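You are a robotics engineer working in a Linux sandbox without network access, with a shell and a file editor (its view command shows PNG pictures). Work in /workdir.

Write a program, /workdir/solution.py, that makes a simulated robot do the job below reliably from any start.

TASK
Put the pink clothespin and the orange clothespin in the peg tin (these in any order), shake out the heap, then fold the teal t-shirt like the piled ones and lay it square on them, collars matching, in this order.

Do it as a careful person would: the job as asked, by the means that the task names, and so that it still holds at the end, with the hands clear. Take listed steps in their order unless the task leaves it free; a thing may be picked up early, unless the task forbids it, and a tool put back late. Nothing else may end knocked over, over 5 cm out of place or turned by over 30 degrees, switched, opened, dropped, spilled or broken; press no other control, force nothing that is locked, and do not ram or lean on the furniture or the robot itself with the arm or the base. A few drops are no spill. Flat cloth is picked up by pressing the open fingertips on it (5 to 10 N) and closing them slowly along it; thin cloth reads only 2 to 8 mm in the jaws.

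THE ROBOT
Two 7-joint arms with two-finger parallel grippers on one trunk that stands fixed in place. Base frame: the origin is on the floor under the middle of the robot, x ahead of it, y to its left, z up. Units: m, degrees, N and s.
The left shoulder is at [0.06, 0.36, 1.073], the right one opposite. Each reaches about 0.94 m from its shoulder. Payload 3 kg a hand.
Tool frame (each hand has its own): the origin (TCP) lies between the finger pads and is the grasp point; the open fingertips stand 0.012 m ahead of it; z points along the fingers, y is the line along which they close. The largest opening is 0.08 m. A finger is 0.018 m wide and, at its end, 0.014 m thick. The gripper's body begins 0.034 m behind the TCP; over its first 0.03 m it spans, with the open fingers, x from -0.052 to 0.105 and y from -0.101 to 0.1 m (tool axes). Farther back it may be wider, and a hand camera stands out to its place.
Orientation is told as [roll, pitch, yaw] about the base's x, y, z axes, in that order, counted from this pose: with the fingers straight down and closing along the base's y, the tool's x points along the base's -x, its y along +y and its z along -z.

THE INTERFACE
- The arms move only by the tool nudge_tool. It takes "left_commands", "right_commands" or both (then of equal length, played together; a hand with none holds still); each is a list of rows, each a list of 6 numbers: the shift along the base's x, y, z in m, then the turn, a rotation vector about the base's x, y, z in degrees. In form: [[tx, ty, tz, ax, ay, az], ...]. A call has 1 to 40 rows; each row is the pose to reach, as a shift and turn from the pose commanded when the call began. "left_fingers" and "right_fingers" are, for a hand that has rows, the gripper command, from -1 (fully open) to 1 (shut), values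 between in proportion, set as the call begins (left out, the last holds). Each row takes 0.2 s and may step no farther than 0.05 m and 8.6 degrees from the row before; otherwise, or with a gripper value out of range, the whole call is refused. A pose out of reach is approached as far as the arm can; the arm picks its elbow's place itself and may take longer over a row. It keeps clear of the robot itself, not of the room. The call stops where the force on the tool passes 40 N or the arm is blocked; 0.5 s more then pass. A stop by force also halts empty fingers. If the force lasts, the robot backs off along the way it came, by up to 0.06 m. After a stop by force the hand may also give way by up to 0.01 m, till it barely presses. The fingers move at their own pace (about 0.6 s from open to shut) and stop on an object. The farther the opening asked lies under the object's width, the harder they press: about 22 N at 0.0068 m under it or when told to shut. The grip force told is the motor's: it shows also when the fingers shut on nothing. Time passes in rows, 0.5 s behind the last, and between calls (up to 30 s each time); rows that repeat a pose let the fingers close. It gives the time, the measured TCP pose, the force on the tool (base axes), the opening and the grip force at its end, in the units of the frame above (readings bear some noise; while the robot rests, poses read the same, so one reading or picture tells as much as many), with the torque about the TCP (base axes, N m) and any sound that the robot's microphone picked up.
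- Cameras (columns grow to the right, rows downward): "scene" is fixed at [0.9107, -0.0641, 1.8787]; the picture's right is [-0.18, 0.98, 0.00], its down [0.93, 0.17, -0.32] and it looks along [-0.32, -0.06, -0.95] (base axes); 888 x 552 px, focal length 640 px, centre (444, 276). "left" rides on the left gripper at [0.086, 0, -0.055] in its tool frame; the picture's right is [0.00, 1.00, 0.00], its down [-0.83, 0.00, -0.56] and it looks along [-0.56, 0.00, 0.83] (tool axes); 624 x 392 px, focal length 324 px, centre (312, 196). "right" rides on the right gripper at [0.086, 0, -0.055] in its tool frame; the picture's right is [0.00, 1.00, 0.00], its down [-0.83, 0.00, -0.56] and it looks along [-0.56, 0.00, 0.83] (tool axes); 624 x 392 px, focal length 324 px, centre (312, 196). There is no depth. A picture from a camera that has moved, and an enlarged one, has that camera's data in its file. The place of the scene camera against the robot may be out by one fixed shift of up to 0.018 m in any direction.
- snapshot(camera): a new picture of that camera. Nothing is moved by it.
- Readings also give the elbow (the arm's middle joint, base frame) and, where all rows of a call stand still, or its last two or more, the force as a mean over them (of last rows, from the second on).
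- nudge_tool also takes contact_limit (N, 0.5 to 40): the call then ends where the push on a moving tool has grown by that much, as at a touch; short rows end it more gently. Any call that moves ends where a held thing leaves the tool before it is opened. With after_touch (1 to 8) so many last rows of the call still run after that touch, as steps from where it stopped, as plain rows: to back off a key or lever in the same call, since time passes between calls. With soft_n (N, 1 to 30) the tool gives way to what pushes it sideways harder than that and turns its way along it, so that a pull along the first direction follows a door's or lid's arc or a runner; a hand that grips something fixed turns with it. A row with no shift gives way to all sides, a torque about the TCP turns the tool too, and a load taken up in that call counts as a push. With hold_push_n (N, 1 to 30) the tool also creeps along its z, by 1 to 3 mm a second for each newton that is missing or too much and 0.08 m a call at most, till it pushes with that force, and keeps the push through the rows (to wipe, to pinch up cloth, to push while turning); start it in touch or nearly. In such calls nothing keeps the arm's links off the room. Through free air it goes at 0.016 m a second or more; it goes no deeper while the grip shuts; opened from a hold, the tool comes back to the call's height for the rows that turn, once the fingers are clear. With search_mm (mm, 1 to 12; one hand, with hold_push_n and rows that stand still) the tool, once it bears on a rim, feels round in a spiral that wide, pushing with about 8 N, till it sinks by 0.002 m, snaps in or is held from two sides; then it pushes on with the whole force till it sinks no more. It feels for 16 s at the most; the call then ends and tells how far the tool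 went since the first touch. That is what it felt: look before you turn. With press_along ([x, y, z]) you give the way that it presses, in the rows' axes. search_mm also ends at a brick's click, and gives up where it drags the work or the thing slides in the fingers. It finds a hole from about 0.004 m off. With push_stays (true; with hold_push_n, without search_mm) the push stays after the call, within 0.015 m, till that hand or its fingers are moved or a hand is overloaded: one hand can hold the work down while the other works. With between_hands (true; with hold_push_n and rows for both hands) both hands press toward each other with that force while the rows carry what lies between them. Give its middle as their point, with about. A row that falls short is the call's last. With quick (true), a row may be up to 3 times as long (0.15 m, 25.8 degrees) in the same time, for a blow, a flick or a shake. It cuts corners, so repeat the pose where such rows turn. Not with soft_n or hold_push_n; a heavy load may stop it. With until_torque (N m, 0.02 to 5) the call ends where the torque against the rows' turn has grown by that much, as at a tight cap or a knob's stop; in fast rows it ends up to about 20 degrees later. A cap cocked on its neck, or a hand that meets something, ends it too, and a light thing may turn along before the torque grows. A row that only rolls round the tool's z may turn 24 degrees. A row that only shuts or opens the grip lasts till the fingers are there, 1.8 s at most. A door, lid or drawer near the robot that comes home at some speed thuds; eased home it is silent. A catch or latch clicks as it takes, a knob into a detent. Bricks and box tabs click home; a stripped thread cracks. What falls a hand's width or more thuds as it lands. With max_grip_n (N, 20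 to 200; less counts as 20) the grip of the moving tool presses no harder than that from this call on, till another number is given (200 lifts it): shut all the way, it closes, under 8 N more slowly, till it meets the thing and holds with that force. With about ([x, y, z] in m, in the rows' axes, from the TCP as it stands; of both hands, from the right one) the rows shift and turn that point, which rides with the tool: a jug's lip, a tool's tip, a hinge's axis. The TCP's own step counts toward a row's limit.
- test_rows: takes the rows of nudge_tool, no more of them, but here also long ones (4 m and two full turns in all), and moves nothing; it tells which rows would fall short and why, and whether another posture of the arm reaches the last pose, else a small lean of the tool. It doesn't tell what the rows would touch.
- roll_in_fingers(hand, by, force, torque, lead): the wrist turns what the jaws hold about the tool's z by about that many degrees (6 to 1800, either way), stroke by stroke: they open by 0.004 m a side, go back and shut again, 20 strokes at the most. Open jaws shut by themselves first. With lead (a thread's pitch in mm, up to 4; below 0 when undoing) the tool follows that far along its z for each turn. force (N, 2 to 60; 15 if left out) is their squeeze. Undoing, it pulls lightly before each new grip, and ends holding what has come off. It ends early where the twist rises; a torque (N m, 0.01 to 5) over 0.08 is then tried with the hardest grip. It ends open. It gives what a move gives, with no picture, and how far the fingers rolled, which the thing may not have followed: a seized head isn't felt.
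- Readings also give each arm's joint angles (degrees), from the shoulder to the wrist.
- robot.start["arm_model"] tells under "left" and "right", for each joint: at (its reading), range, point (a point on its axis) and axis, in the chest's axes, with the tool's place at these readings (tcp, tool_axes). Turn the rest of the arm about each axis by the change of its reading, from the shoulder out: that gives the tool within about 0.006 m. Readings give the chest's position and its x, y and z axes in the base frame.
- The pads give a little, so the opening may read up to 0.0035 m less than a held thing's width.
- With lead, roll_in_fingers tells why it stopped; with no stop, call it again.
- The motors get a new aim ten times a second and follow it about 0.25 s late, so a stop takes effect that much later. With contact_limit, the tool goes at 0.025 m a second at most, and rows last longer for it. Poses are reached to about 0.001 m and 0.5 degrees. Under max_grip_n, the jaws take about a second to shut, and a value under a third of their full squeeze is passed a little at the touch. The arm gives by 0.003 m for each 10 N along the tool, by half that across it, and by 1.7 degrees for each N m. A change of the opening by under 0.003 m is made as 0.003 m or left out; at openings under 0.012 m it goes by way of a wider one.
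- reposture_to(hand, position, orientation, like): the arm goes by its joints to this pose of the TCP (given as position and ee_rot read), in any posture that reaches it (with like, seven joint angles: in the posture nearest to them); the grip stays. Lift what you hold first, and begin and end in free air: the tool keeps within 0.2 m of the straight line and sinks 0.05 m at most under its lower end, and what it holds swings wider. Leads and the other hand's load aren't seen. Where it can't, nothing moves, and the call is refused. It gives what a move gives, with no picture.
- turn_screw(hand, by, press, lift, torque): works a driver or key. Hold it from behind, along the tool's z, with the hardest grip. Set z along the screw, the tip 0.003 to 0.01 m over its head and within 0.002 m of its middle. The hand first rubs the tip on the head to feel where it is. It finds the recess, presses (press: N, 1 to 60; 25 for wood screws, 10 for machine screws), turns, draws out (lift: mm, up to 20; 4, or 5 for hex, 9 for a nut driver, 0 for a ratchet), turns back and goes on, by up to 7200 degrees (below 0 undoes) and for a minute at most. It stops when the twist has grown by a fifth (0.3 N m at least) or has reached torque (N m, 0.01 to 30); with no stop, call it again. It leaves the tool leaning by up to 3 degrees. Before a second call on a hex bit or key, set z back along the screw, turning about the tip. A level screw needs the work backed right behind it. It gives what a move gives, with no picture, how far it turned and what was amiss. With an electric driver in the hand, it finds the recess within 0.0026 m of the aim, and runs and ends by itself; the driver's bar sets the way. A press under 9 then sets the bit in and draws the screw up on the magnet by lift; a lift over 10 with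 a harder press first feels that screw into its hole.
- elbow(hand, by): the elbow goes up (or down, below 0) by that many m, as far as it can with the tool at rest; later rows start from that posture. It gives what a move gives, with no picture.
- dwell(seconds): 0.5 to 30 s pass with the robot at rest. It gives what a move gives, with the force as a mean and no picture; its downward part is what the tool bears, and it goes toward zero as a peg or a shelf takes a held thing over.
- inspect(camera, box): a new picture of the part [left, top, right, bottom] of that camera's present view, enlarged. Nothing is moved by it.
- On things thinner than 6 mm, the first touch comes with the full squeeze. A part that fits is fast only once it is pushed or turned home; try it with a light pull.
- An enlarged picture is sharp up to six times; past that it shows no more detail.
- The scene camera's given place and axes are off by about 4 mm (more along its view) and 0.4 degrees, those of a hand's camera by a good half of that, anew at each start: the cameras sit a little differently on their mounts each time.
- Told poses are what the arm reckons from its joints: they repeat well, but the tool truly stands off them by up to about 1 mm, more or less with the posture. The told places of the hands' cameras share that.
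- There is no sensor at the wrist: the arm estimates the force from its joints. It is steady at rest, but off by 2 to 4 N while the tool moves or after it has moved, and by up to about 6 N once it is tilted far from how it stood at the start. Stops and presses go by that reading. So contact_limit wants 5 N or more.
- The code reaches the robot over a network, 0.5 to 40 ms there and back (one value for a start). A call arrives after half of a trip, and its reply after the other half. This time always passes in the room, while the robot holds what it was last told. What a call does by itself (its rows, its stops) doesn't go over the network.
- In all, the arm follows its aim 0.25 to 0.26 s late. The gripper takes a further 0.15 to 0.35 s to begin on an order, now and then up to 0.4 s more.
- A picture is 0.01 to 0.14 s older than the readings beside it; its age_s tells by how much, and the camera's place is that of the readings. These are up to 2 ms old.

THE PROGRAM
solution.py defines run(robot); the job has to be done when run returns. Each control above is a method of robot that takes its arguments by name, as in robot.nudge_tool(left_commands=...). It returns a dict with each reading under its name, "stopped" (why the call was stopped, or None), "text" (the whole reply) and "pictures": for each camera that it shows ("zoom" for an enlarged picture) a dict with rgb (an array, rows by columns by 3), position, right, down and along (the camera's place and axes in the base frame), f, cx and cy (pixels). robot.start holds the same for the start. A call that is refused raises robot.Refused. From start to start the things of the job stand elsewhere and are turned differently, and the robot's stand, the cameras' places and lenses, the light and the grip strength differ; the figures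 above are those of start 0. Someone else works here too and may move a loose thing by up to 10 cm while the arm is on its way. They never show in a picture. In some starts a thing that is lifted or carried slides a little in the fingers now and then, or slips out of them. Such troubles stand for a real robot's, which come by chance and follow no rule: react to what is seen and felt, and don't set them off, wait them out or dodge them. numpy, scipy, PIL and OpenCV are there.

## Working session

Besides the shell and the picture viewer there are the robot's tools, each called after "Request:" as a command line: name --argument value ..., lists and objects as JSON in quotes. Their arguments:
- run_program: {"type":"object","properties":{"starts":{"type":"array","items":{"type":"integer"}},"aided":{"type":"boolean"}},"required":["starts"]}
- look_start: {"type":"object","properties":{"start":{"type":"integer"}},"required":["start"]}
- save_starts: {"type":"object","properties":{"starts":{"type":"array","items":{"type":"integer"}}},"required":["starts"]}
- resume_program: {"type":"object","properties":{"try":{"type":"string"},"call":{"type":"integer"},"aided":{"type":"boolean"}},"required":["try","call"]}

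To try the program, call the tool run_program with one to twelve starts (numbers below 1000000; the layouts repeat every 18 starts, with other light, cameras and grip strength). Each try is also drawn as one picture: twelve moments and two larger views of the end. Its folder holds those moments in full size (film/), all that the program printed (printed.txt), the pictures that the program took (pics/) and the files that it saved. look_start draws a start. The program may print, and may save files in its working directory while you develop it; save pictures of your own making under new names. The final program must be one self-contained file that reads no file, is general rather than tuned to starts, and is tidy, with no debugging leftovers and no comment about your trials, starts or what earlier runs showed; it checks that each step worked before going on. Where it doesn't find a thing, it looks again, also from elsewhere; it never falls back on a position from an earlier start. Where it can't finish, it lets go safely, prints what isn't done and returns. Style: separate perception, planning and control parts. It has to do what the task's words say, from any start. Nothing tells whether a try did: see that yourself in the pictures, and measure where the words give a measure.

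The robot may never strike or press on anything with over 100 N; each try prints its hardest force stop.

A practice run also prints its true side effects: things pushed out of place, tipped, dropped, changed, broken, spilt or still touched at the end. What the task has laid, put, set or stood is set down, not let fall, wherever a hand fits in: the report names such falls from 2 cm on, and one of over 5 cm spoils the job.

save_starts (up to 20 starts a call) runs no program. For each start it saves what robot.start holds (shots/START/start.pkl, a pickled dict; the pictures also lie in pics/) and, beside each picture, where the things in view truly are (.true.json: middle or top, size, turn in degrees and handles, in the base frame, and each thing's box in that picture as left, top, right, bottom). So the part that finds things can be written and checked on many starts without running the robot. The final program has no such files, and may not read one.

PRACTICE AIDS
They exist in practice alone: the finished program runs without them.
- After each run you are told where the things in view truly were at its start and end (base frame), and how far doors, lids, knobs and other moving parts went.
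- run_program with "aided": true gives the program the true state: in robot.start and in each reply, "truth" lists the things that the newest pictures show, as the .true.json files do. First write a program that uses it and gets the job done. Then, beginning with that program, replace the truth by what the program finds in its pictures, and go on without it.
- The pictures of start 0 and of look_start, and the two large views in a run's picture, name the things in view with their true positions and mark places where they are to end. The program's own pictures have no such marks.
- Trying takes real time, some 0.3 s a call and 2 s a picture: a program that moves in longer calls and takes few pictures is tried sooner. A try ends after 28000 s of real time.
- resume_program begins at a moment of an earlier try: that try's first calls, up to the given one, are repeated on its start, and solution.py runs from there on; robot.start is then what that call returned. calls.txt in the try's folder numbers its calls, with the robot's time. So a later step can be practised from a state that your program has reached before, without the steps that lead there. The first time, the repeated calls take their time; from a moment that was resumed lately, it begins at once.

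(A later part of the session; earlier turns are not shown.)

View /workdir/tmp/a.jpg

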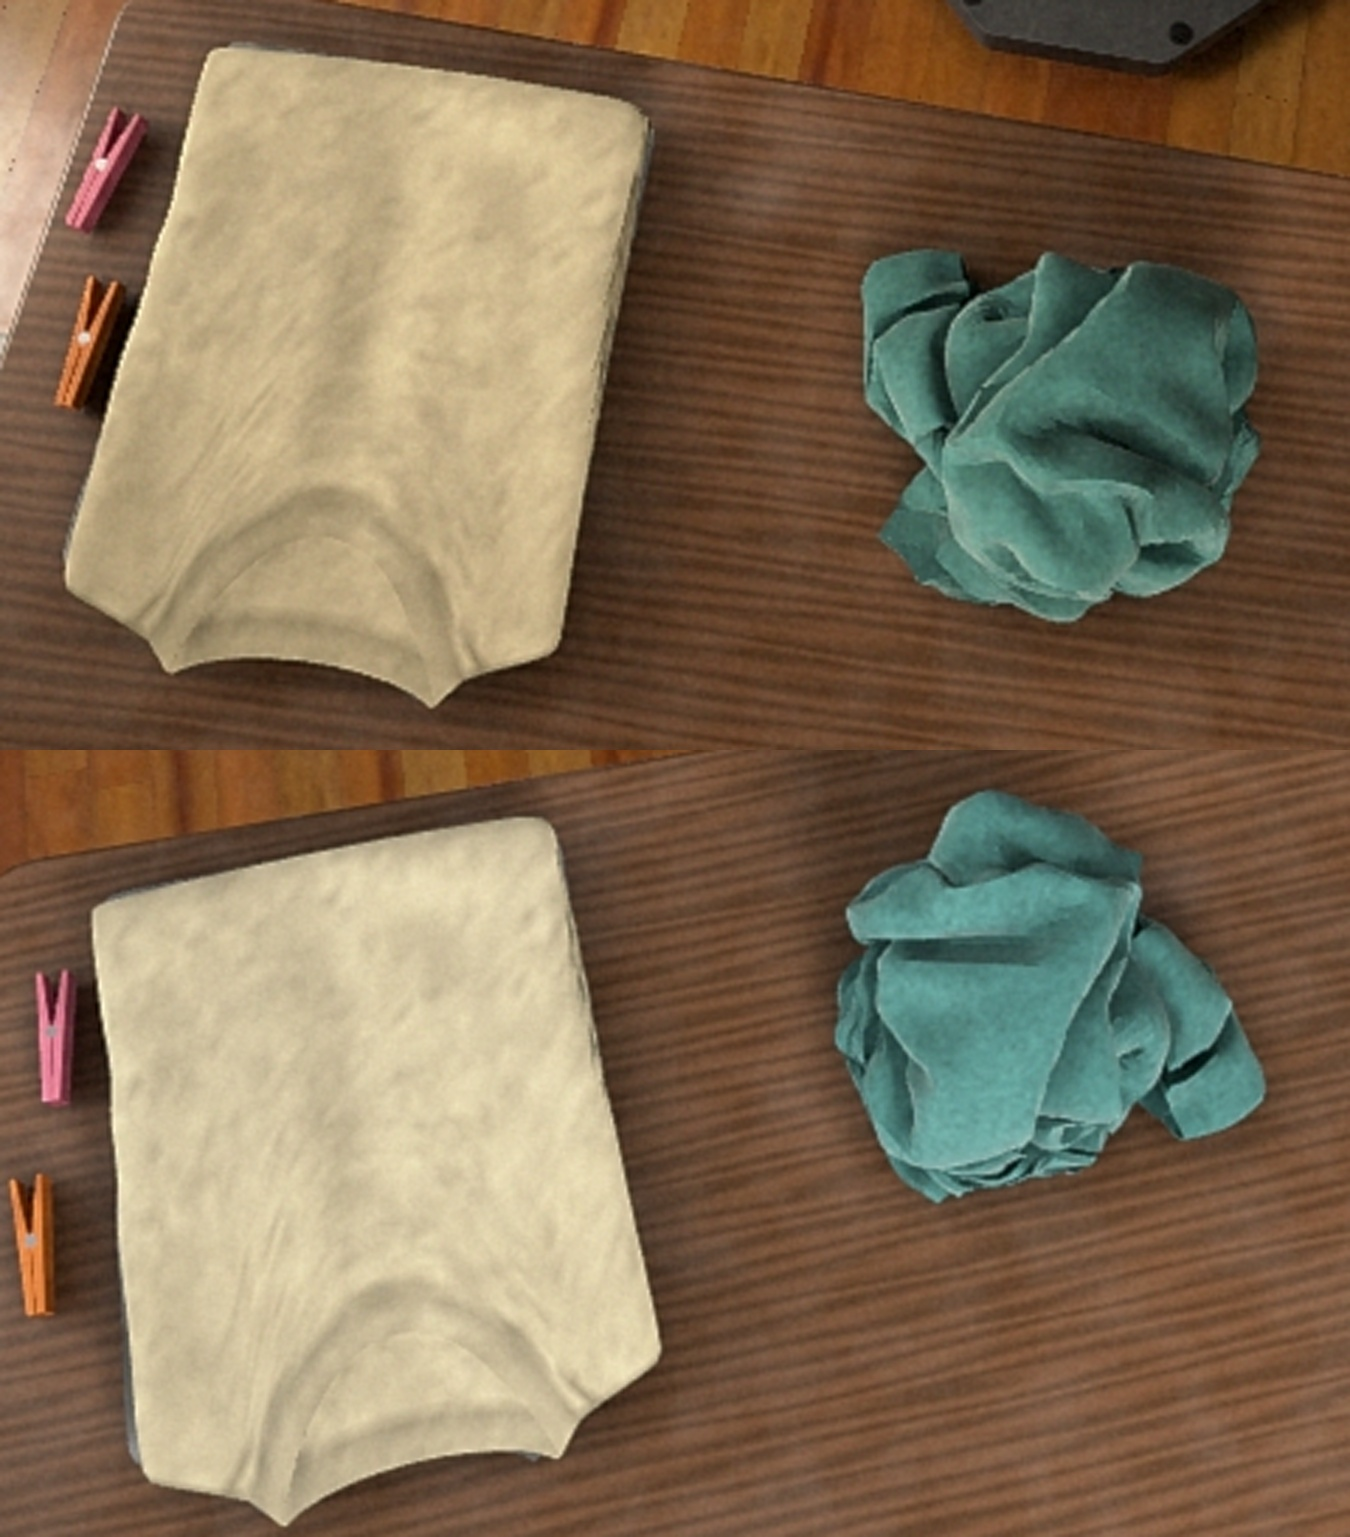

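```bash
cd /workdir; which gcc g++ cc clang tcc rustc go node ffmpeg; python3 --version; python3 -c "
import pkgutil; print([m.name for m in pkgutil.iter_modules() if 'site-packages' in str(m.module_finder) or 'dist-packages' in str(m.module_finder)])"; lscpu | head -20; df -h /workdir
cat > lib.py <<'EOF'
import numpy as np, cv2, json, pickle
def loadpic(path):
    p=json.load(open(path.replace('.png','.json')))
    p={k:(np.array(v) if isinstance(v,list) else v) for k,v in p.items()}
    p['rgb']=cv2.imread(path)[:,:,::-1].copy()
    return p
def project(p,X):
    d=np.asarray(X,float)-p['position']
    z=d@p['along']
    return np.stack([p['cx']+p['f']*(d@p['right'])/z,p['cy']+p['f']*(d@p['down'])/z],-1)
def ortho(p,z=0.75,x=(0.4,1.45),y=(-0.75,0.6),res=0.002):
    # top view: up = +x, left = +y
    xs=np.arange(x[1],x[0],-res); ys=np.arange(y[1],y[0],-res)
    X,Y=np.meshgrid(xs,ys,indexing='ij')
    uv=project(p,np.stack([X,Y,np.full_like(X,z)],-1)).astype(np.float32)-0.5
    return cv2.remap(p['rgb'],uv[...,0],uv[...,1],cv2.INTER_CUBIC)
def grid(im,x=(0.4,1.45),y=(-0.75,0.6),res=0.002,step=0.1):
    im=np.ascontiguousarray(im)
    for v in np.arange(np.ceil(x[0]/step)*step,x[1],step):
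        r=int((x[1]-v)/res); im[min(r,im.shape[0]-1),::4]=255; cv2.putText(im,f'{v:.1f}',(0,r),0,0.4,(255,255,0),1)
    for v in np.arange(np.ceil(y[0]/step)*step,y[1],step):
        c=int((y[1]-v)/res); im[::4,min(c,im.shape[1]-1)]=255; cv2.putText(im,f'{v:.1f}',(c,12),0,0.4,(255,255,0),1)
    return im
def save(path,rgb): cv2.imwrite(path,np.ascontiguousarray(rgb[:,:,::-1]))
EOF
python3 -c "
from lib import *
ims=[grid(ortho(loadpic(f'shots/{i}/pics/000_scene.png'))) for i in (7,11)]
save('tmp/a.jpg',np.hstack(ims))
"
```

```text
Python 3.13.15
['OpenGL', 'PIL', 'absl', 'etils', 'fsspec', 'glfw', 'importlib_resources', 'mujoco', 'numpy', 'scipy', 'typing_extensions', 'zipp']
Filesystem      Size  Used Avail Use% Mounted on
/dev/vda        252G  1.4G   80G   2% /which: no gcc in (/usr/local/sbin:/usr/local/bin:/usr/sbin:/usr/bin:/sbin:/bin)
which: no g++ in (/usr/local/sbin:/usr/local/bin:/usr/sbin:/usr/bin:/sbin:/bin)
which: no cc in (/usr/local/sbin:/usr/local/bin:/usr/sbin:/usr/bin:/sbin:/bin)
which: no clang in (/usr/local/sbin:/usr/local/bin:/usr/sbin:/usr/bin:/sbin:/bin)
which: no tcc in (/usr/local/sbin:/usr/local/bin:/usr/sbin:/usr/bin:/sbin:/bin)
which: no rustc in (/usr/local/sbin:/usr/local/bin:/usr/sbin:/usr/bin:/sbin:/bin)
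which: no go in (/usr/local/sbin:/usr/local/bin:/usr/sbin:/usr/bin:/sbin:/bin)
which: no node in (/usr/local/sbin:/usr/local/bin:/usr/sbin:/usr/bin:/sbin:/bin)
which: no ffmpeg in (/usr/local/sbin:/usr/local/bin:/usr/sbin:/usr/bin:/sbin:/bin)
bash: lscpu: command not found
```

View /workdir/tmp/a.jpg

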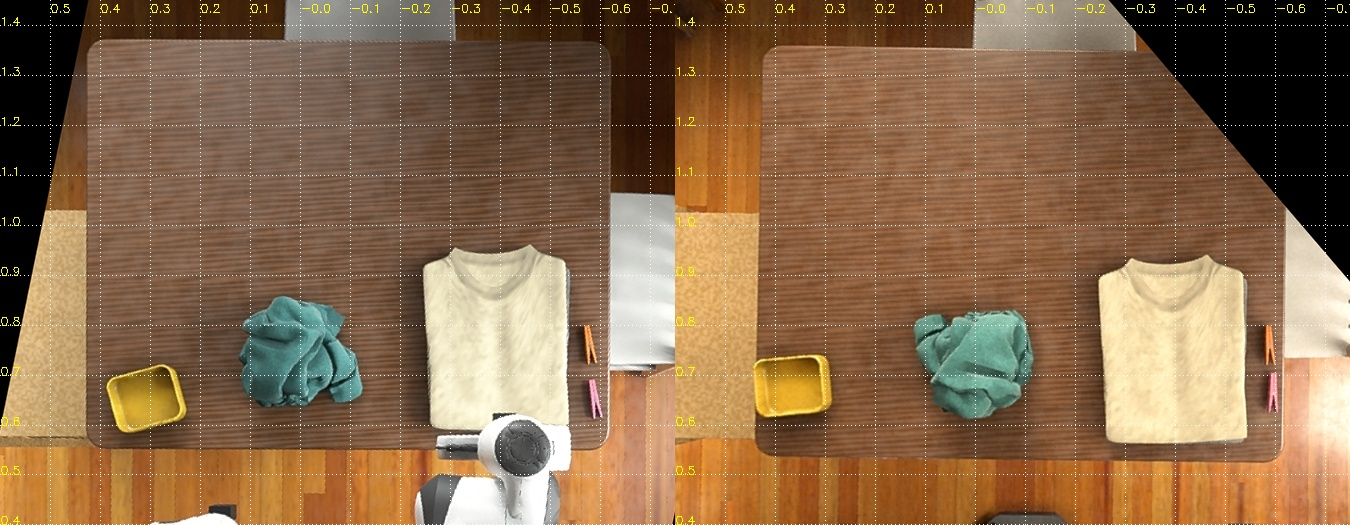

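```bash
cd /workdir; cat > ctl.py <<'EOF'
import numpy as np, time
from scipy.spatial.transform import Rotation as Rot, Slerp
R0=np.diag([-1.,1.,-1.])
def rpy(r=0,p=0,y=0): return Rot.from_euler('xyz',[r,p,y],degrees=True).as_matrix()@R0
def frame(z,x):
    z=np.array(z,float); z/=np.linalg.norm(z); x=np.array(x,float); x=x-z*(x@z); x/=np.linalg.norm(x)
    return np.stack([x,np.cross(z,x),z],1)
def fing(gap): return float(np.clip(1-gap/0.04,-1,1))
class Ctl:
    def __init__(s,robot):
        s.r=robot; s.last=robot.start; s.cmd={}; s.t0=time.time()
        for h in ('left','right'): s.sync(h)
    def pos(s,h): return np.array(s.last[h+'_position'])
    def rot(s,h): return rpy(*s.last[h+'_ee_rot'])
    def gap(s,h): return s.last[h+'_finger_gap']
    def force(s,h): return np.array(s.last[h+'_wrist_force'])
    def sync(s,h): s.cmd[h]=(s.pos(h),s.rot(h))
    def log(s,tag=''):
        L=s.last
        print(f"[{L['time']:.1f}s rt{time.time()-s.t0:.0f}] {tag} stop={L['stopped']}")
        for h in ('left','right'):
            print('    ',h[0],L[h+'_position'],L[h+'_ee_rot'],'F',L[h+'_wrist_force'],'gap',L[h+'_finger_gap'],'q',L[h+'_joint angles'])
    def rows(s,poses,fingers=None,tag='',**kw):
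        """poses: hand -> list of (p,R), equal lengths"""
        n=len(next(iter(poses.values())))
        for a in range(0,n,40):
            args=dict(kw)
            for h,ps in poses.items():
                p0,Ra=s.cmd[h]
                args[h+'_commands']=[list(map(float,np.r_[p-p0,Rot.from_matrix(R@Ra.T).as_rotvec(degrees=True)])) for p,R in ps[a:a+40]]
                if fingers and h in fingers and a==0: args[h+'_fingers']=float(fingers[h])
            s.last=s.r.nudge_tool(**args)
            for h,ps in poses.items():
                p,R=ps[a:a+40][-1]
                if s.last['stopped'] or np.linalg.norm(p-s.pos(h))>0.006 or 'hold_push_n' in kw: s.sync(h)
                else: s.cmd[h]=(np.array(p,float),R)
            if s.last['stopped']: break
        s.log(tag)
        return s.last
    def path(s,way,step=0.045,turn=8.0,hold=0,**kw):
        """way: hand -> list of waypoints (p,R); p or R may be None"""
        poses={h:[] for h in way}; cur={h:s.cmd[h] for h in way}
        for k in range(len(next(iter(way.values())))):
            seg={}; n=1
            for h in way:
                p,R=way[h][k]; p0,Ra=cur[h]
                p=p0 if p is None else np.array(p,float); R=Ra if R is None else R
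                rv=Rot.from_matrix(R@Ra.T).as_rotvec()
                n=max(n,int(np.ceil(np.linalg.norm(p-p0)/step-1e-6)),int(np.ceil(np.degrees(np.linalg.norm(rv))/turn-1e-6)))
                seg[h]=(p0,Ra,p,rv); cur[h]=(p,R)
            for h,(p0,Ra,p,rv) in seg.items():
                poses[h]+=[(p0+(p-p0)*i/n,Rot.from_rotvec(rv*i/n).as_matrix()@Ra) for i in range(1,n+1)]
        for h in way: poses[h]+=[poses[h][-1]]*hold
        return s.rows(poses,**kw)
    def move(s,h,p=None,R=None,f=None,**kw):
        return s.path({h:[(p,R)]},fingers=None if f is None else {h:f},**kw)
    def move2(s,pl=None,Rl=None,pr=None,Rr=None,f=None,**kw):
        return s.path({'left':[(pl,Rl)],'right':[(pr,Rr)]},fingers=None if f is None else {'left':f,'right':f},**kw)
    def snap(s,c):
        r=s.r.snapshot(camera=c); return r['pictures'][c]
    def truth(s,name):
        for t in s.last.get('truth',[]):
            if t['name']==name: return t
EOF
cat > exp.py <<'EOF'
def run(robot):
    c=Ctl(robot)
    print(robot.start.get('truth'))
    c.move('left',[0.71,0.0,0.95],rpy(0,0,0),tag='above')
    print(c.last['text']); print(c.last.keys(), c.last['pictures'].keys())
    c.move('left',[0.71,0.0,0.82],tag='down',step=0.03)
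    c.move('left',f=1,hold=4,tag='close')
    c.move('left',[0.68,0.0,1.15],tag='up')
    c.snap('scene')
    c.move2([0.45,0.1,1.45],None,[0.45,-0.5,1.1],rpy(0,0,0),tag='up')
    c.snap('scene')
    c.move('right',[0.42,-0.5,1.05],frame([0,1,-0.3],[0,0,1])@Rot.from_euler('z',180,degrees=True).as_matrix(),tag='look')
    c.snap('right'); c.snap('scene')
    print(c.last['text']); print(c.last.get('truth'))
EOF
cat ctl.py exp.py > solution.py
```

```text
(no output)
```

Request:
run_program --starts '[7]' --aided true

```text
start 7: the program ran to its end; ended at 16 s after 10 calls; force stops 0; side effects: line tee is still touched; picture: runs/003_start7/film.png
truly, at the start (base frame, m): pink clothespin middle [0.642, -0.59, 0.758], turned -80.0 degrees; peg tin inside top [0.639, 0.294, 0.754], turned -74.0 degrees; orange clothespin middle [0.75, -0.579, 0.758], turned -81.0 degrees; teal t-shirt middle [0.724, 0.005, 0.791], its own corners (two of the hem, then the upper outer ends) [[0.629, -0.008, 0.759], [0.732, 0.027, 0.751], [0.638, -0.102, 0.758], [0.649, 0.069, 0.751]], the middle of its top edge [0.83, -0.029, 0.754], 12% lying open; folded beige t-shirt middle [0.762, -0.393, 0.779], turned -88.0 degrees; folded grey t-shirt middle [0.769, -0.4, 0.759], turned -91.0 degrees
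truly, at the end (base frame, m): pink clothespin middle [0.642, -0.59, 0.758], turned -80.0 degrees; peg tin inside top [0.639, 0.294, 0.754], turned -74.0 degrees; orange clothespin middle [0.75, -0.579, 0.758], turned -81.0 degrees; teal t-shirt middle [0.451, 0.112, 1.31], its own corners (two of the hem, then the upper outer ends) [[0.347, 0.058, 1.264], [0.459, 0.09, 1.332], [0.453, 0.069, 1.136], [0.362, 0.139, 1.13]], the middle of its top edge [0.457, 0.149, 1.129], 9% lying open; folded beige t-shirt middle [0.762, -0.393, 0.779], turned -88.0 degrees
truly, parts that move: brown carton back bottom flap turns from 90 (shut) to 0 (open) degrees: 0 at the start, 0 to 0 on the way, 0 at the end; brown carton front bottom flap turns from 90 (shut) to 0 (open) degrees: 0 at the start, 0 to 0 on the way, 0 at the end; brown carton left bottom flap turns from 90 (shut) to 0 (open) degrees: 0 at the start, 0 to 0 on the way, 0 at the end
1.7]
[9.4s rt73] up stop=None
     l [0.6796, 0.0001, 1.15] [0.2, 0.0, 0.0] F [0.1, -1.0, -0.9] gap 0.012 q [28.7, 33.0, 2.4, 59.8, -1.5, 87.3, 30.8]
     r [0.546, -0.3736, 1.0574] [0.1, 0.0, 0.0] F [0.2, -0.7, -0.4] gap 0.08 q [-1.9, -9.6, 0.3, 131.6, 0.1, 58.0, -1.7]
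[12.5s rt104] up stop=None
     l [0.4507, 0.1007, 1.4499] [0.2, -0.1, 0.0] F [-0.2, -1.7, 1.2] gap 0.012 q [29.3, 2.9, 4.7, 55.3, -0.5, 121.9, 33.7]
     r [0.4499, -0.4999, 1.0999] [0.1, 0.0, 0.0] F [-0.6, 0.5, -0.8] gap 0.08 q [-9.2, -24.9, -9.5, 139.5, -4.3, 65.2, -16.1]
[16.0s rt138] look stop=None
     l [0.4509, 0.1002, 1.45] [0.1, -0.1, 0.0] F [-0.2, -1.1, -0.3] gap 0.012 q [29.2, 2.8, 4.7, 55.3, -0.4, 121.8, 33.7]
     r [0.4201, -0.5007, 1.0498] [-0.2, -73.3, 90.4] F [-1.1, -1.7, -1.1] gap 0.08 q [58.5, -20.4, -100.2, 130.1, 34.6, 96.4, -135.9]
time: 16.0
left_position: [0.4509, 0.1002, 1.45]
left_ee_rot: [0.1, -0.1, 0.0]
left_wrist_force: [-0.2, -1.1, -0.3]
left_ft_torque: [0.2, -0.05, 0.08]
left_finger_gap: 0.012
left_gripper_force: 24.2
left_joint angles: [29.2, 2.8, 4.7, 55.3, -0.4, 121.8, 33.7]
left_elbow: [0.1419, 0.3059, 1.385]
right_position: [0.4201, -0.5007, 1.0498]
right_ee_rot: [-0.2, -73.3, 90.4]
right_wrist_force: [-1.1, -1.7, -1.1]
right_ft_torque: [0.08, 0.11, -0.03]
right_finger_gap: 0.08
right_gripper_force: 0.1
right_joint angles: [58.5, -20.4, -100.2, 130.1, 34.6, 96.4, -135.9]
right_elbow: [0.0652, -0.508, 1.3641]
right joints allow a turn about the tool's z of: [260.0, -130.0]
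chest position: [0.0, -0.0006, 1.0729]
chest axes: [[1.0, 0.0001, -0.0001], [-0.0001, 1.0, 0.0005], [0.0001, -0.0005, 1.0]]
[{'name': 'pink clothespin', 'centre': [0.642, -0.59, 0.758], 'size': [0.018, 0.076, 0.016], 'yaw': -80.0, 'tilt': 0, 'foot_top_z': [0.75, 0.766]}, {'name': 'peg tin inside', 'top': [0.639, 0.294, 0.754], 'size': [0.124, 0.104], 'yaw': -74.0}, {'name': 'orange clothespin', 'centre': [0.75, -0.579, 0.758], 'size': [0.018, 0.076, 0.016], 'yaw': -81.0, 'tilt': 0, 'foot_top_z': [0.75, 0.766]}, {'name': 'teal t-shirt', 'centre': [0.451, 0.112, 1.31], 'corners': [[0.42, 0.214, 1.152], [0.33, 0.09, 1.259], [0.513, 0.035, 1.129], [0.569, 0.117, 1.422]], 'top_z': 1.484, 'own_corners': [[0.353, 0.06, 1.263], [0.459, 0.091, 1.332], [0.452, 0.069, 1.137], [0.36, 0.136, 1.132]], 'lies_open': 0.1, 'neck': [0.457, 0.148, 1.129]}, {'name': 'folded beige t-shirt', 'centre': [0.762, -0.393, 0.779], 'size': [0.286, 0.372, 0.02], 'yaw': -88.0, 'tilt': 0, 'foot_top_z': [0.77, 0.789]}]
```

```bash
cd /workdir; ls runs/003_start7 runs/003_start7/*/; cat runs/003_start7/calls.txt; head -50 runs/003_start7/printed.txt | cut -c1-250
```

```text
runs/003_start7:
calls.txt
film
film.png
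pics
printed.txt
solution.py

runs/003_start7/film/:
00_0s.png
01_0s.png
02_7s.png
03_7s.png
04_9s.png
05_9s.png
06_13s.png
07_13s.png
08_16s.png
09_16s.png
10_16s.png
11_16s.png

runs/003_start7/pics/:
000_left.json
000_left.png
000_right.json
000_right.png
000_scene.json
000_scene.png
006_scene.json
006_scene.png
008_scene.json
008_scene.png
010_right.json
010_right.png
011_scene.json
011_scene.png
1 2.2 s nudge_tool
2 3.7 s nudge_tool
3 7.2 s nudge_tool
4 9.4 s nudge_tool
5 9.4 s snapshot
6 12.5 s nudge_tool
7 12.5 s snapshot
8 16.0 s nudge_tool
9 16.0 s snapshot
10 16.1 s snapshot
[{'name': 'pink clothespin', 'centre': [0.642, -0.59, 0.758], 'size': [0.018, 0.076, 0.016], 'yaw': -80.0, 'tilt': 0, 'foot_top_z': [0.75, 0.766]}, {'name': 'peg tin inside', 'top': [0.639, 0.294, 0.754], 'size': [0.124, 0.104], 'yaw': -74.0}, {'name
[2.2s rt3] above stop=None
     l [0.7096, 0.001, 0.9509] [0.0, 0.2, 0.0] F [0.5, -0.1, -0.2] gap 0.08 q [27.6, 42.3, 1.8, 73.6, -1.3, 64.3, 29.5]
     r [0.5456, -0.3735, 1.0576] [0.1, 0.0, 0.0] F [-0.3, -1.1, 0.3] gap 0.08 q [-1.9, -9.6, 0.3, 131.6, 0.1, 58.0, -1.7]
time: 2.2
left_position: [0.7096, 0.001, 0.9509]
left_ee_rot: [0.0, 0.2, 0.0]
left_wrist_force: [0.5, -0.1, -0.2]
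left_ft_torque: [0.01, 0.11, -0.02]
left_finger_gap: 0.08
left_gripper_force: 0.1
left_joint angles: [27.6, 42.3, 1.8, 73.6, -1.3, 64.3, 29.5]
left_elbow: [0.3008, 0.231, 1.2509]
right_position: [0.5456, -0.3735, 1.0576]
right_ee_rot: [0.1, 0.0, 0.0]
right_wrist_force: [-0.3, -1.1, 0.3]
right_ft_torque: [0.09, 0.03, 0.0]
right_finger_gap: 0.08
right_gripper_force: 0.1
right_joint angles: [-1.9, -9.6, 0.3, 131.6, 0.1, 58.0, -1.7]
right_elbow: [0.0891, -0.361, 1.3981]
left joints allow a turn about the tool's z of: [260.0, -100.0]
chest position: [-0.0004, -0.0001, 1.0729]
chest axes: [[1.0, 0.0, 0.0003], [0.0, 1.0, 0.0], [-0.0003, 0.0, 1.0]]
dict_keys(['stopped', 'text', 'time', 'left_position', 'left_ee_rot', 'left_wrist_force', 'left_ft_torque', 'left_finger_gap', 'left_gripper_force', 'left_joint angles', 'left_elbow', 'right_position', 'right_ee_rot', 'right_wrist_force', 'right_ft_t
[3.7s rt11] down stop=None
     l [0.71, 0.0003, 0.8207] [0.0, -0.1, 0.0] F [-0.7, -1.2, 2.7] gap 0.08 q [27.8, 52.7, 1.6, 75.2, -1.7, 52.0, 29.7]
     r [0.5456, -0.3736, 1.0576] [0.1, 0.0, 0.0] F [-0.2, -0.7, -0.1] gap 0.08 q [-1.9, -9.6, 0.3, 131.6, 0.1, 58.0, -1.7]
[7.2s rt48] close stop=None
     l [0.7099, 0.0004, 0.8204] [0.2, -0.1, -0.1] F [-1.0, -0.8, 1.4] gap 0.0123 q [27.9, 52.7, 1.5, 75.3, -1.8, 52.0, 29.9]
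     r [0.5458, -0.3736, 1.0575] [0.1, 0.0, 0.0] F [0.0, -0.7, -0.2] gap 0.08 q [-1.9, -9.6, 0.3, 131.6, 0.1, 58.0, -1.7]
[9.4s rt73] up stop=None
     l [0.6796, 0.0001, 1.15] [0.2, 0.0, 0.0] F [0.1, -1.0, -0.9] gap 0.012 q [28.7, 33.0, 2.4, 59.8, -1.5, 87.3, 30.8]
     r [0.546, -0.3736, 1.0574] [0.1, 0.0, 0.0] F [0.2, -0.7, -0.4] gap 0.08 q [-1.9, -9.6, 0.3, 131.6, 0.1, 58.0, -1.7]
[12.5s rt104] up stop=None
     l [0.4507, 0.1007, 1.4499] [0.2, -0.1, 0.0] F [-0.2, -1.7, 1.2] gap 0.012 q [29.3, 2.9, 4.7, 55.3, -0.5, 121.9, 33.7]
     r [0.4499, -0.4999, 1.0999] [0.1, 0.0, 0.0] F [-0.6, 0.5, -0.8] gap 0.08 q [-9.2, -24.9, -9.5, 139.5, -4.3, 65.2, -16.1]
[16.0s rt138] look stop=None
     l [0.4509, 0.1002, 1.45] [0.1, -0.1, 0.0] F [-0.2, -1.1, -0.3] gap 0.012 q [29.2, 2.8, 4.7, 55.3, -0.4, 121.8, 33.7]
     r [0.4201, -0.5007, 1.0498] [-0.2, -73.3, 90.4] F [-1.1, -1.7, -1.1] gap 0.08 q [58.5, -20.4, -100.2, 130.1, 34.6, 96.4, -135.9]
time: 16.0
left_position: [0.4509, 0.1002, 1.45]
left_ee_rot: [0.1, -0.1, 0.0]
left_wrist_force: [-0.2, -1.1, -0.3]
left_ft_torque: [0.2, -0.05, 0.08]
left_finger_gap: 0.012
left_gripper_force: 24.2
left_joint angles: [29.2, 2.8, 4.7, 55.3, -0.4, 121.8, 33.7]
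left_elbow: [0.1419, 0.3059, 1.385]
right_position: [0.4201, -0.5007, 1.0498]
```

View /workdir/runs/003_start7/film.png

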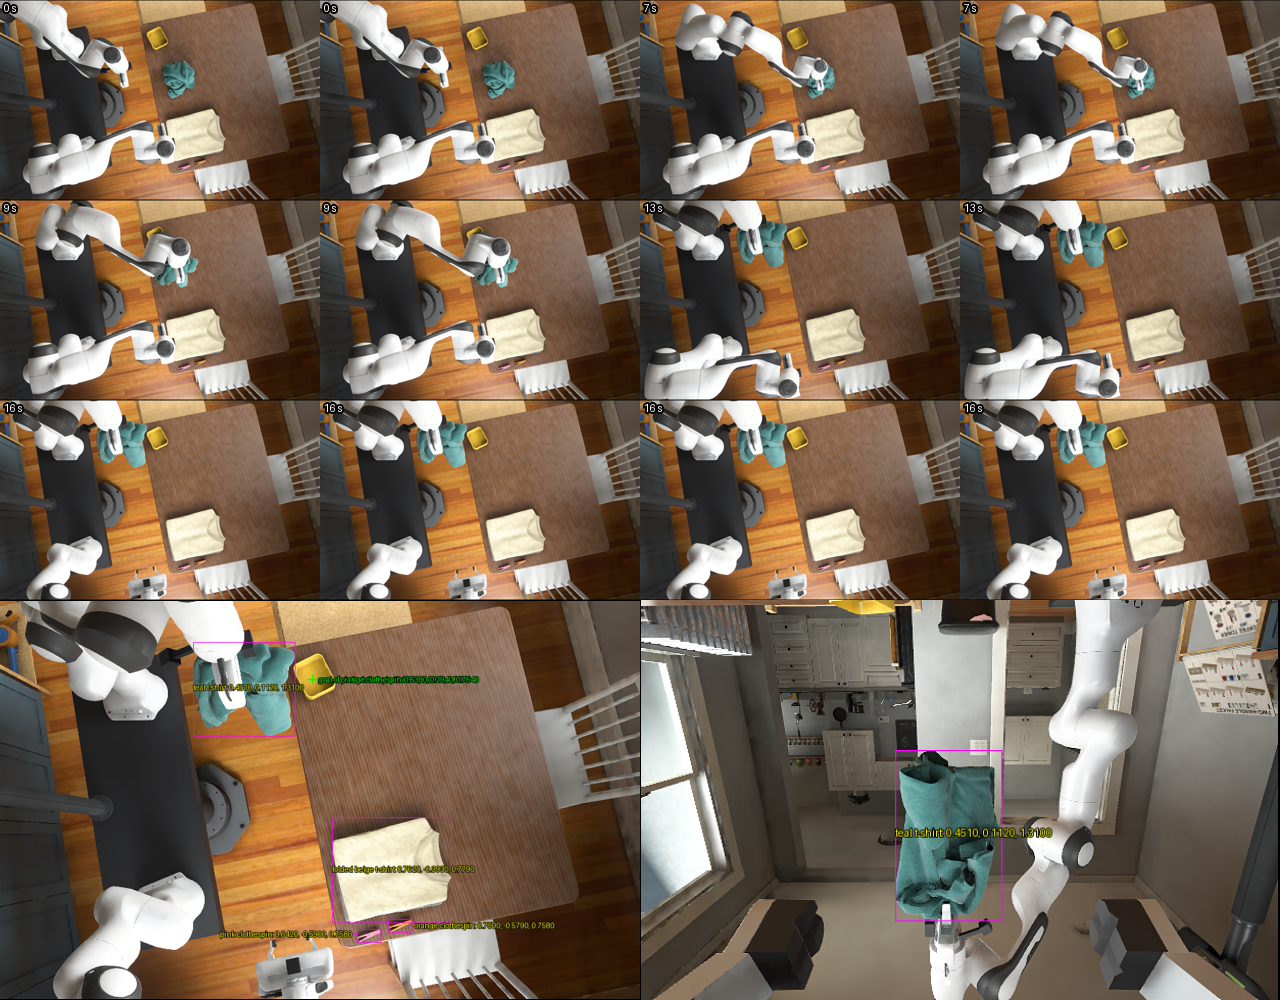

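View /workdir/tmp/a.jpg

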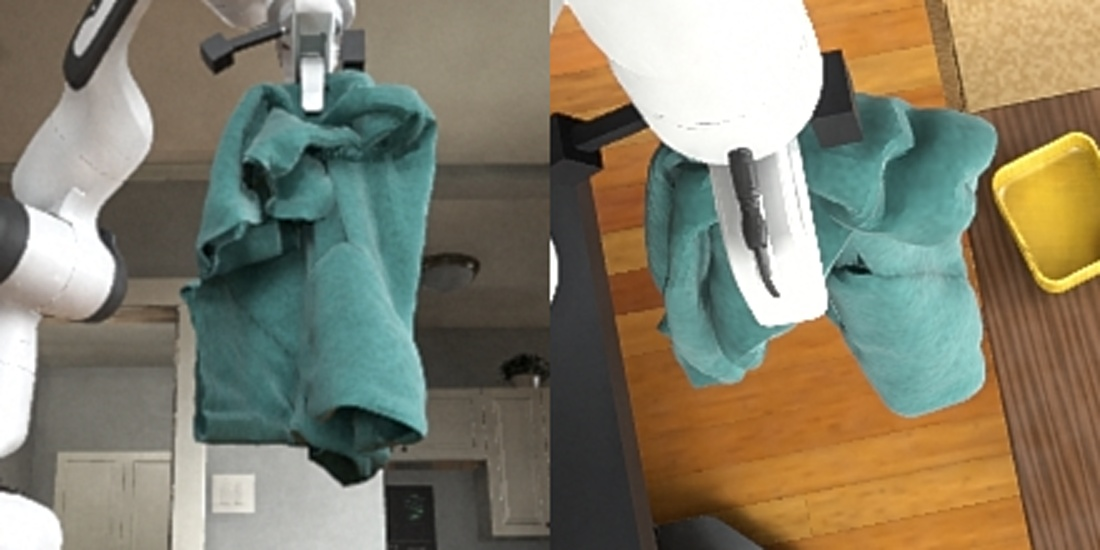

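```bash
cd /workdir; cat > kin.py <<'EOF'
import numpy as np, pickle
from scipy.spatial.transform import Rotation as Rot
from scipy.optimize import least_squares
from ctl import rpy, frame
M=pickle.load(open('/workdir/shots/0/start.pkl','rb'))['arm_model']
CH=np.array([0,0,1.073])
def rod(a,t):
    K=np.array([[0,-a[2],a[1]],[a[2],0,-a[0]],[-a[1],a[0],0]]); return np.eye(3)+np.sin(t)*K+(1-np.cos(t))*K@K
def fk(h,q,full=False):
    m=M[h]; R=np.eye(3); t=np.zeros(3); pts=[]; axs=[]
    for i in range(7):
        a=np.array(m['axis'][i]); a/=np.linalg.norm(a); p=np.array(m['point'][i])
        pts.append(R@p+t+CH); axs.append(R@a)
        Ri=rod(a,np.radians(q[i]-m['at'][i])); t=t+R@(p-Ri@p); R=R@Ri
    P=R@np.array(m['tcp'])+t+CH; T=R@np.array(m['tool_axes']).T
    return (P,T,np.array(pts),np.array(axs)) if full else (P,T)
def ik(h,p,R,q0=None,it=60):
    m=M[h]; q=np.array(m['at'] if q0 is None else q0,float); lo,hi=np.array(m['range']).T
    for _ in range(it):
        P,T,pts,axs=fk(h,q,True)
        e=np.r_[np.array(p)-P,0.3*Rot.from_matrix(R@T.T).as_rotvec()]
        if np.linalg.norm(e)<2e-4: break
        J=np.vstack([np.cross(axs,P-pts).T,0.3*axs.T])
        free=np.ones(7,bool)
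        for _ in range(2):
            Jf=J*free; dq=np.degrees(Jf.T@np.linalg.solve(Jf@Jf.T+1e-4*np.eye(6),e))
            free&=~(((q>=hi-1e-6)&(dq>0))|((q<=lo+1e-6)&(dq<0)))
        dq*=min(1,10/max(1e-9,np.abs(dq).max()))
        q=np.clip(q+dq,lo,hi)
    return q,np.linalg.norm(e[:3]),np.degrees(np.linalg.norm(e[3:])/0.3)
def follow(h,way,q0=None,verbose=True):
    q=np.array(M[h]['at'] if q0 is None else q0,float)
    for p,R in way:
        P,T=fk(h,q); rv=Rot.from_matrix(R@T.T).as_rotvec(); worst=0
        for i in range(1,11):
            q,e,a=ik(h,P+(np.array(p)-P)*i/10,Rot.from_rotvec(rv*i/10).as_matrix()@T,q); worst=max(worst,e)
        if verbose: print(h,np.round(p,2),'q',np.round(q),'err %.3f %.1f worst %.3f'%(e,a,worst))
    return q
EOF
cat > t.py <<'EOF'
from kin import *
print(fk('right',[58.5, -20.4, -100.2, 130.1, 34.6, 96.4, -135.9])[0])
for z in (0.755,0.80,1.1,1.4,1.6,1.7):
  out=[]
  for tilt in (0,15,30,45,60,90,120):
    best=0;q=None
    for x in np.arange(0.45,1.0,0.005):
        q,e,a=ik('right',[x,-0.36,z],rpy(0,-tilt,0),q)
        if e<0.001 and a<0.5: best=x-0.06
        elif best: break
    out.append((tilt,round(float(best),3)))
  print(z,out)
EOF
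python3 t.py
```

```text
[ 0.41987113 -0.50033726  1.05000729]
0.755 [(0, 0.8), (15, 0.845), (30, 0.875), (45, 0.885), (60, 0.88), (90, 0.0), (120, 0.0)]
0.8 [(0, 0.805), (15, 0.85), (30, 0.885), (45, 0.9), (60, 0.855), (90, 0.0), (120, 0.0)]
1.1 [(0, 0.765), (15, 0.825), (30, 0.88), (45, 0.92), (60, 0.935), (90, 0.92), (120, 0.0)]
1.4 [(0, 0.57), (15, 0.65), (30, 0.73), (45, 0.8), (60, 0.85), (90, 0.885), (120, 0.845)]
1.6 [(0, 0.0), (15, 0.0), (30, 0.46), (45, 0.59), (60, 0.68), (90, 0.775), (120, 0.765)]
1.7 [(0, 0.0), (15, 0.0), (30, 0.0), (45, 0.0), (60, 0.525), (90, 0.685), (120, 0.7)]
```

```bash
cd /workdir; cat > t.py <<'EOF'
from kin import *
for h,s in (('left',1),('right',-1)):
    q=follow(h,[([0.66,0.1*s,0.76],rpy(0,0,0)),([0.6,0.15*s,1.3],rpy(0,-45,-20*s)),([0.44,0.0,1.68],frame([1,-0.9*s,0],[0,0,-1]))])
    q=follow(h,[([0.42,0.5*s,1.1],frame([0,-s,0],[0,0,-1])),([0.42,0.2*s,0.8],frame([0,-s,0],[0,0,-1])),([0.42,0.0,0.8],frame([0,-s,0],[0,0,-1]))])
    q=follow(h,[([0.42,0.5*s,1.1],frame([0,-s,-1],[-1,0,0])),([0.42,0.2*s,0.8],frame([0,-s,-0.5],[0,0,1])),([0.42,0.0,0.8],frame([0,-s,-0.5],[0,0,1]))])
    q=follow(h,[([0.42,0.5*s,1.1],frame([0,-s,-1],[-1,0,0])),([0.42,0.2*s,0.8],frame([0,-s,0],[0,0,1])),([0.42,0.0,0.8],frame([0,-s,0],[0,0,1]))])
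EOF
python3 t.py
```

```text
left [0.66 0.1  0.76] q [ 21.  45.   2. 101.  -3.  34.  25.] err 0.000 0.0 worst 0.000
left [0.6  0.15 1.3 ] q [ 22. -18.  -1. 123.  -2.  31.   3.] err 0.000 0.0 worst 0.000
left [0.44 0.   1.68] q [ 34. -19.   7.  92.   4.  17.  -1.] err 0.000 0.0 worst 0.000
left [0.42 0.5  1.1 ] q [  54.  -69.  -90.  131.   17.   87. -104.] err 0.000 0.0 worst 0.000
left [0.42 0.2  0.8 ] q [  92.  -87. -127.  146.    6.   35. -132.] err 0.000 0.0 worst 0.000
left [0.42 0.   0.8 ] q [ 124.  -99. -116.  138.   44.   11. -160.] err 0.000 0.0 worst 0.000
left [0.42 0.5  1.1 ] q [ 13. -21. -47. 133.  23.  86. -36.] err 0.000 0.0 worst 0.000
left [0.42 0.2  0.8 ] q [ 27.  25. -24. 148.  92.  73.  11.] err 0.000 0.0 worst 0.000
left [0.42 0.   0.8 ] q [ 42.  27.  -9. 138. 116.  60.  17.] err 0.000 0.0 worst 0.000
left [0.42 0.5  1.1 ] q [ 13. -21. -47. 133.  23.  86. -36.] err 0.000 0.0 worst 0.000
left [0.42 0.2  0.8 ] q [ 19.  42. -24. 139.  91. 106.   2.] err 0.000 0.0 worst 0.000
left [0.42 0.   0.8 ] q [ 32.  40.  -8. 135. 116.  92.   7.] err 0.000 0.0 worst 0.000
right [ 0.66 -0.1   0.76] q [ 16.  45.   8. 101. -10.  35.  30.] err 0.000 0.0 worst 0.000
right [ 0.6  -0.15  1.3 ] q [ 13. -19.   8. 123.   3.  31.  -1.] err 0.000 0.0 worst 0.000
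right [0.44 0.   1.68] q [ 26. -20.  14.  91.  11.  18.  -6.] err 0.000 0.0 worst 0.000
right [ 0.42 -0.5   1.1 ] q [  54.  -63.  -91.  131.   21.   89. -107.] err 0.000 0.0 worst 0.000
right [ 0.42 -0.2   0.8 ] q [  94.  -83. -126.  146.   13.   35. -137.] err 0.000 0.0 worst 0.000
right [0.42 0.   0.8 ] q [ 124.  -99. -116.  138.   44.   11. -160.] err 0.000 0.0 worst 0.000
right [ 0.42 -0.5   1.1 ] q [  4. -18. -39. 133.  26.  88. -39.] err 0.000 0.0 worst 0.000
right [ 0.42 -0.2   0.8 ] q [ 19.  23. -16. 148.  90.  69.  11.] err 0.000 0.0 worst 0.000
right [0.42 0.   0.8 ] q [ 34.  27.  -2. 138. 115.  57.  16.] err 0.000 0.0 worst 0.000
right [ 0.42 -0.5   1.1 ] q [  4. -18. -39. 133.  26.  88. -39.] err 0.000 0.0 worst 0.000
right [ 0.42 -0.2   0.8 ] q [ 12.  41. -18. 139.  89. 101.   2.] err 0.000 0.0 worst 0.000
right [0.42 0.   0.8 ] q [ 25.  40.  -2. 135. 114.  89.   5.] err 0.000 0.0 worst 0.000
```

```bash
cd /workdir; cat > exp.py <<'EOF'
def shirt(c):
    t=c.truth('teal t-shirt'); print('   SHIRT',t and (t['own_corners'],t['neck'],t['lies_open'])); return t
def run(robot):
    c=Ctl(robot); print('wall',time.time())
    t=[x for x in robot.start['truth'] if x['name']=='teal t-shirt'][0]
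    p=np.array(t['own_corners'][2]); ctr=np.array(t['centre'])
    a,b,s=('left','right',1) if p[1]>0 else ('right','left',-1)
    p=p+0.015*(ctr-p)/np.linalg.norm(ctr-p)
    tilt=15 if p[0]>0.78 else 0
    Ra=rpy(0,-tilt,0)
    look=frame([0,s,0.35],[0,0,1])
    c.path({a:[([p[0],p[1],1.0],Ra),([p[0],p[1],0.85],Ra)],b:[([0.42,-0.45*s,1.1],frame([0,s,-1],[-1,0,0])),([0.42,-0.5*s,1.1],look)]},fingers={a:fing(0.05)},tag='above')
    c.snap(a)
    c.move(a,[p[0],p[1],0.7605],tag='down')
    c.move(a,f=1,tag='close')
    c.path({a:[([0.68,0.05*s,1.25],rpy(0,-45,-20*s)),([0.44,0.05*s,1.68],frame([1,-0.9*s,0],[0,0,-1]))]},tag='up')
    c.snap(b); shirt(c)
    P,R=c.cmd[a]
    c.rows({a:[(P+[0,0,d],R) for d in (-0.14,-0.14,0,0,-0.14,-0.14,0,0,0)]},quick=True,tag='shake')
    c.snap(b); t=shirt(c); c.snap('scene')
    print('wall',time.time())
EOF
cat ctl.py exp.py > solution.py
```

```text
(no output)
```

Request:
run_program --starts '[7,11]' --aided true

```text
start 7: the program ran to its end; ended at 20 s after 9 calls; force stops 1, the hardest at 40 N; side effects: line tee is still touched; picture: runs/004_start7/film.png
truly, at the start (base frame, m): pink clothespin middle [0.642, -0.59, 0.758], turned -80.0 degrees; peg tin inside top [0.639, 0.294, 0.754], turned -74.0 degrees; orange clothespin middle [0.75, -0.579, 0.758], turned -81.0 degrees; teal t-shirt middle [0.724, 0.005, 0.791], its own corners (two of the hem, then the upper outer ends) [[0.629, -0.008, 0.759], [0.732, 0.027, 0.751], [0.638, -0.102, 0.758], [0.649, 0.069, 0.751]], the middle of its top edge [0.83, -0.029, 0.754], 12% lying open; folded beige t-shirt middle [0.762, -0.393, 0.779], turned -88.0 degrees; folded grey t-shirt middle [0.769, -0.4, 0.759], turned -91.0 degrees
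truly, at the end (base frame, m): pink clothespin middle [0.642, -0.59, 0.758], turned -80.0 degrees; peg tin inside top [0.639, 0.294, 0.754], turned -74.0 degrees; orange clothespin middle [0.75, -0.579, 0.758], turned -81.0 degrees; teal t-shirt middle [0.46, -0.027, 1.287], its own corners (two of the hem, then the upper outer ends) [[0.451, 0.048, 0.936], [0.488, -0.071, 1.171], [0.447, -0.044, 1.671], [0.533, -0.046, 1.016]], the middle of its top edge [0.386, -0.082, 1.343], 7% lying open
truly, parts that move: brown carton back bottom flap turns from 90 (shut) to 0 (open) degrees: 0 at the start, 0 to 0 on the way, 0 at the end; brown carton front bottom flap turns from 90 (shut) to 0 (open) degrees: 0 at the start, 0 to 0 on the way, 0 at the end; brown carton left bottom flap turns from 90 (shut) to 0 (open) degrees: 0 at the start, 0 to 0 on the way, 0 at the end
wall 1798329698.3392284
[5.3s rt4] above stop=None
     l [0.4194, 0.5008, 1.1005] [-179.9, 70.5, -89.7] F [0.4, 0.8, 1.7] gap 0.08 q [75.8, -29.8, -121.5, 127.3, 51.6, 117.0, 46.2]
     r [0.647, -0.091, 0.8503] [0.0, 0.0, 0.0] F [0.1, -0.3, -0.6] gap 0.05 q [15.3, 33.8, 10.0, 105.2, -8.4, 41.7, 30.0]
[6.6s rt13] down stop=stopped in row 2 (right hand): the force on the tool passed its limit at 40 N (the readings are from after the stop); the commanded pose is now the measured one
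     l [0.4199, 0.5004, 1.1002] [-179.8, 70.6, -89.8] F [-0.9, 3.1, 1.4] gap 0.08 q [75.9, -29.9, -121.4, 127.2, 51.6, 116.9, 46.2]
     r [0.6488, -0.0902, 0.7657] [0.0, 0.0, 0.0] F [0.1, 0.0, 1.8] gap 0.05 q [16.7, 43.8, 8.1, 102.6, -10.1, 34.3, 31.0]
[12.2s rt53] close stop=None
     l [0.4199, 0.4999, 1.1002] [-179.8, 70.6, -89.7] F [-1.3, 3.5, 1.4] gap 0.08 q [75.9, -29.9, -121.4, 127.2, 51.6, 116.9, 46.2]
     r [0.6481, -0.09, 0.7664] [-0.2, -0.2, 0.0] F [-0.3, -0.4, 0.1] gap 0.0045 q [17.0, 43.7, 8.0, 102.7, -10.2, 34.2, 31.2]
[17.1s rt96] up stop=None
     l [0.4201, 0.4999, 1.1001] [-179.8, 70.6, -89.8] F [-0.3, 2.0, 1.6] gap 0.08 q [75.9, -29.9, -121.4, 127.3, 51.6, 116.9, 46.2]
     r [0.44, -0.0508, 1.68] [-2.9, -89.7, 44.8] F [-1.5, -2.0, -1.8] gap 0.0043 q [33.6, -24.6, 4.2, 96.0, 13.8, 19.3, -11.4]
   SHIRT ([[0.476, 0.033, 0.954], [0.464, -0.084, 1.173], [0.447, -0.045, 1.671], [0.522, -0.072, 1.022]], [0.371, -0.075, 1.349], 0.07)
[20.1s rt120] shake stop=None
     l [0.4198, 0.4998, 1.1003] [-179.8, 70.6, -89.7] F [-1.1, 3.8, 0.8] gap 0.08 q [75.8, -29.9, -121.3, 127.3, 51.6, 116.9, 46.2]
     r [0.4393, -0.0501, 1.6796] [-1.6, -89.9, 43.6] F [-2.7, -1.5, -1.1] gap 0.0043 q [32.7, -24.7, 4.9, 96.1, 14.8, 19.1, -12.0]
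   SHIRT ([[0.454, 0.05, 0.938], [0.488, -0.07, 1.171], [0.447, -0.044, 1.671], [0.532, -0.044, 1.018]], [0.386, -0.082, 1.343], 0.07)
wall 1798329821.7866213

start 11: the program ran to its end; ended at 20 s after 9 calls; force stops 1, the hardest at 40 N; side effects: line tee is still touched; picture: runs/004_start11/film.png
truly, at the start (base frame, m): pink clothespin middle [0.682, -0.598, 0.758], turned -90.0 degrees; peg tin inside top [0.684, 0.337, 0.754], turned -84.0 degrees; orange clothespin middle [0.774, -0.59, 0.758], turned -86.0 degrees; teal t-shirt middle [0.736, -0.025, 0.791], its own corners (two of the hem, then the upper outer ends) [[0.831, -0.012, 0.759], [0.728, -0.047, 0.751], [0.822, 0.082, 0.758], [0.811, -0.089, 0.751]], the middle of its top edge [0.63, 0.009, 0.754], 12% lying open; folded beige t-shirt middle [0.765, -0.399, 0.779], turned -87.0 degrees; folded grey t-shirt middle [0.77, -0.405, 0.759], turned -90.0 degrees
truly, at the end (base frame, m): pink clothespin middle [0.682, -0.598, 0.758], turned -90.0 degrees; peg tin inside top [0.684, 0.337, 0.754], turned -84.0 degrees; orange clothespin middle [0.774, -0.59, 0.758], turned -86.0 degrees; teal t-shirt middle [0.447, 0.046, 1.247], its own corners (two of the hem, then the upper outer ends) [[0.362, 0.01, 0.896], [0.463, 0.076, 1.128], [0.45, 0.042, 1.688], [0.464, 0.109, 0.976]], the middle of its top edge [0.478, -0.032, 1.309], 6% lying open
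truly, parts that move: brown carton back bottom flap turns from 90 (shut) to 0 (open) degrees: 0 at the start, 0 to 0 on the way, 0 at the end; brown carton front bottom flap turns from 90 (shut) to 0 (open) degrees: 0 at the start, 0 to 0 on the way, 0 at the end; brown carton left bottom flap turns from 90 (shut) to 0 (open) degrees: 0 at the start, 0 to 0 on the way, 0 at the end
wall 1798329697.617285
[5.6s rt5] above stop=None
     l [0.8132, 0.0704, 0.8506] [0.1, -15.1, 0.2] F [1.2, -1.6, -0.5] gap 0.0499 q [23.7, 56.4, -2.8, 68.2, -5.3, 41.7, 26.2]
     r [0.4194, -0.5003, 1.0996] [-179.6, 70.7, 90.3] F [0.1, -1.0, 3.9] gap 0.0799 q [-20.2, 20.0, -30.9, 123.6, 62.6, 142.0, 30.0]
[6.8s rt13] down stop=stopped in row 2 (left hand): the force on the tool passed its limit at 40 N (the readings are from after the stop); the commanded pose is now the measured one
     l [0.8137, 0.0708, 0.7663] [0.0, -15.0, 0.2] F [0.4, -2.2, 1.8] gap 0.0499 q [23.5, 66.3, -2.8, 63.0, -5.3, 37.1, 26.7]
     r [0.4197, -0.5003, 1.0996] [179.8, 70.7, 89.8] F [-0.1, -1.2, 3.6] gap 0.0799 q [-20.2, 20.0, -30.8, 123.5, 62.5, 142.0, 29.8]
[12.3s rt52] close stop=None
     l [0.8137, 0.0704, 0.7675] [-0.1, -15.0, 0.3] F [1.0, -0.8, 1.0] gap 0.0043 q [23.5, 66.1, -2.8, 63.1, -5.2, 37.0, 26.8]
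     r [0.4195, -0.5002, 1.0997] [179.8, 70.7, 89.8] F [0.0, -0.7, 2.9] gap 0.0799 q [-20.2, 20.0, -30.8, 123.5, 62.5, 142.0, 29.8]
[17.5s rt96] up stop=None
     l [0.4401, 0.05, 1.6808] [7.7, -89.9, -49.6] F [2.7, -0.5, -2.8] gap 0.0043 q [43.3, -24.5, -2.8, 96.1, 3.5, 18.6, -4.5]
     r [0.4195, -0.5001, 1.0997] [179.8, 70.7, 89.8] F [0.3, -2.4, 5.0] gap 0.0799 q [-20.2, 20.0, -30.8, 123.5, 62.5, 142.0, 29.8]
   SHIRT ([[0.343, 0.076, 0.91], [0.464, 0.051, 1.127], [0.45, 0.042, 1.689], [0.497, 0.079, 0.981]], [0.417, -0.035, 1.313], 0.07)
[20.4s rt120] shake stop=None
     l [0.4397, 0.0502, 1.6799] [50.6, -90.0, -92.5] F [3.6, -1.5, -4.5] gap 0.0043 q [41.8, -24.6, -1.7, 96.5, 5.1, 18.2, -5.6]
     r [0.4196, -0.5002, 1.0997] [179.8, 70.7, 89.8] F [0.0, -2.1, 4.9] gap 0.0799 q [-20.2, 20.0, -30.8, 123.5, 62.5, 142.0, 29.8]
   SHIRT ([[0.362, 0.01, 0.896], [0.463, 0.076, 1.128], [0.45, 0.042, 1.688], [0.464, 0.109, 0.976]], [0.478, -0.032, 1.309], 0.06)
wall 1798329820.7491155
```

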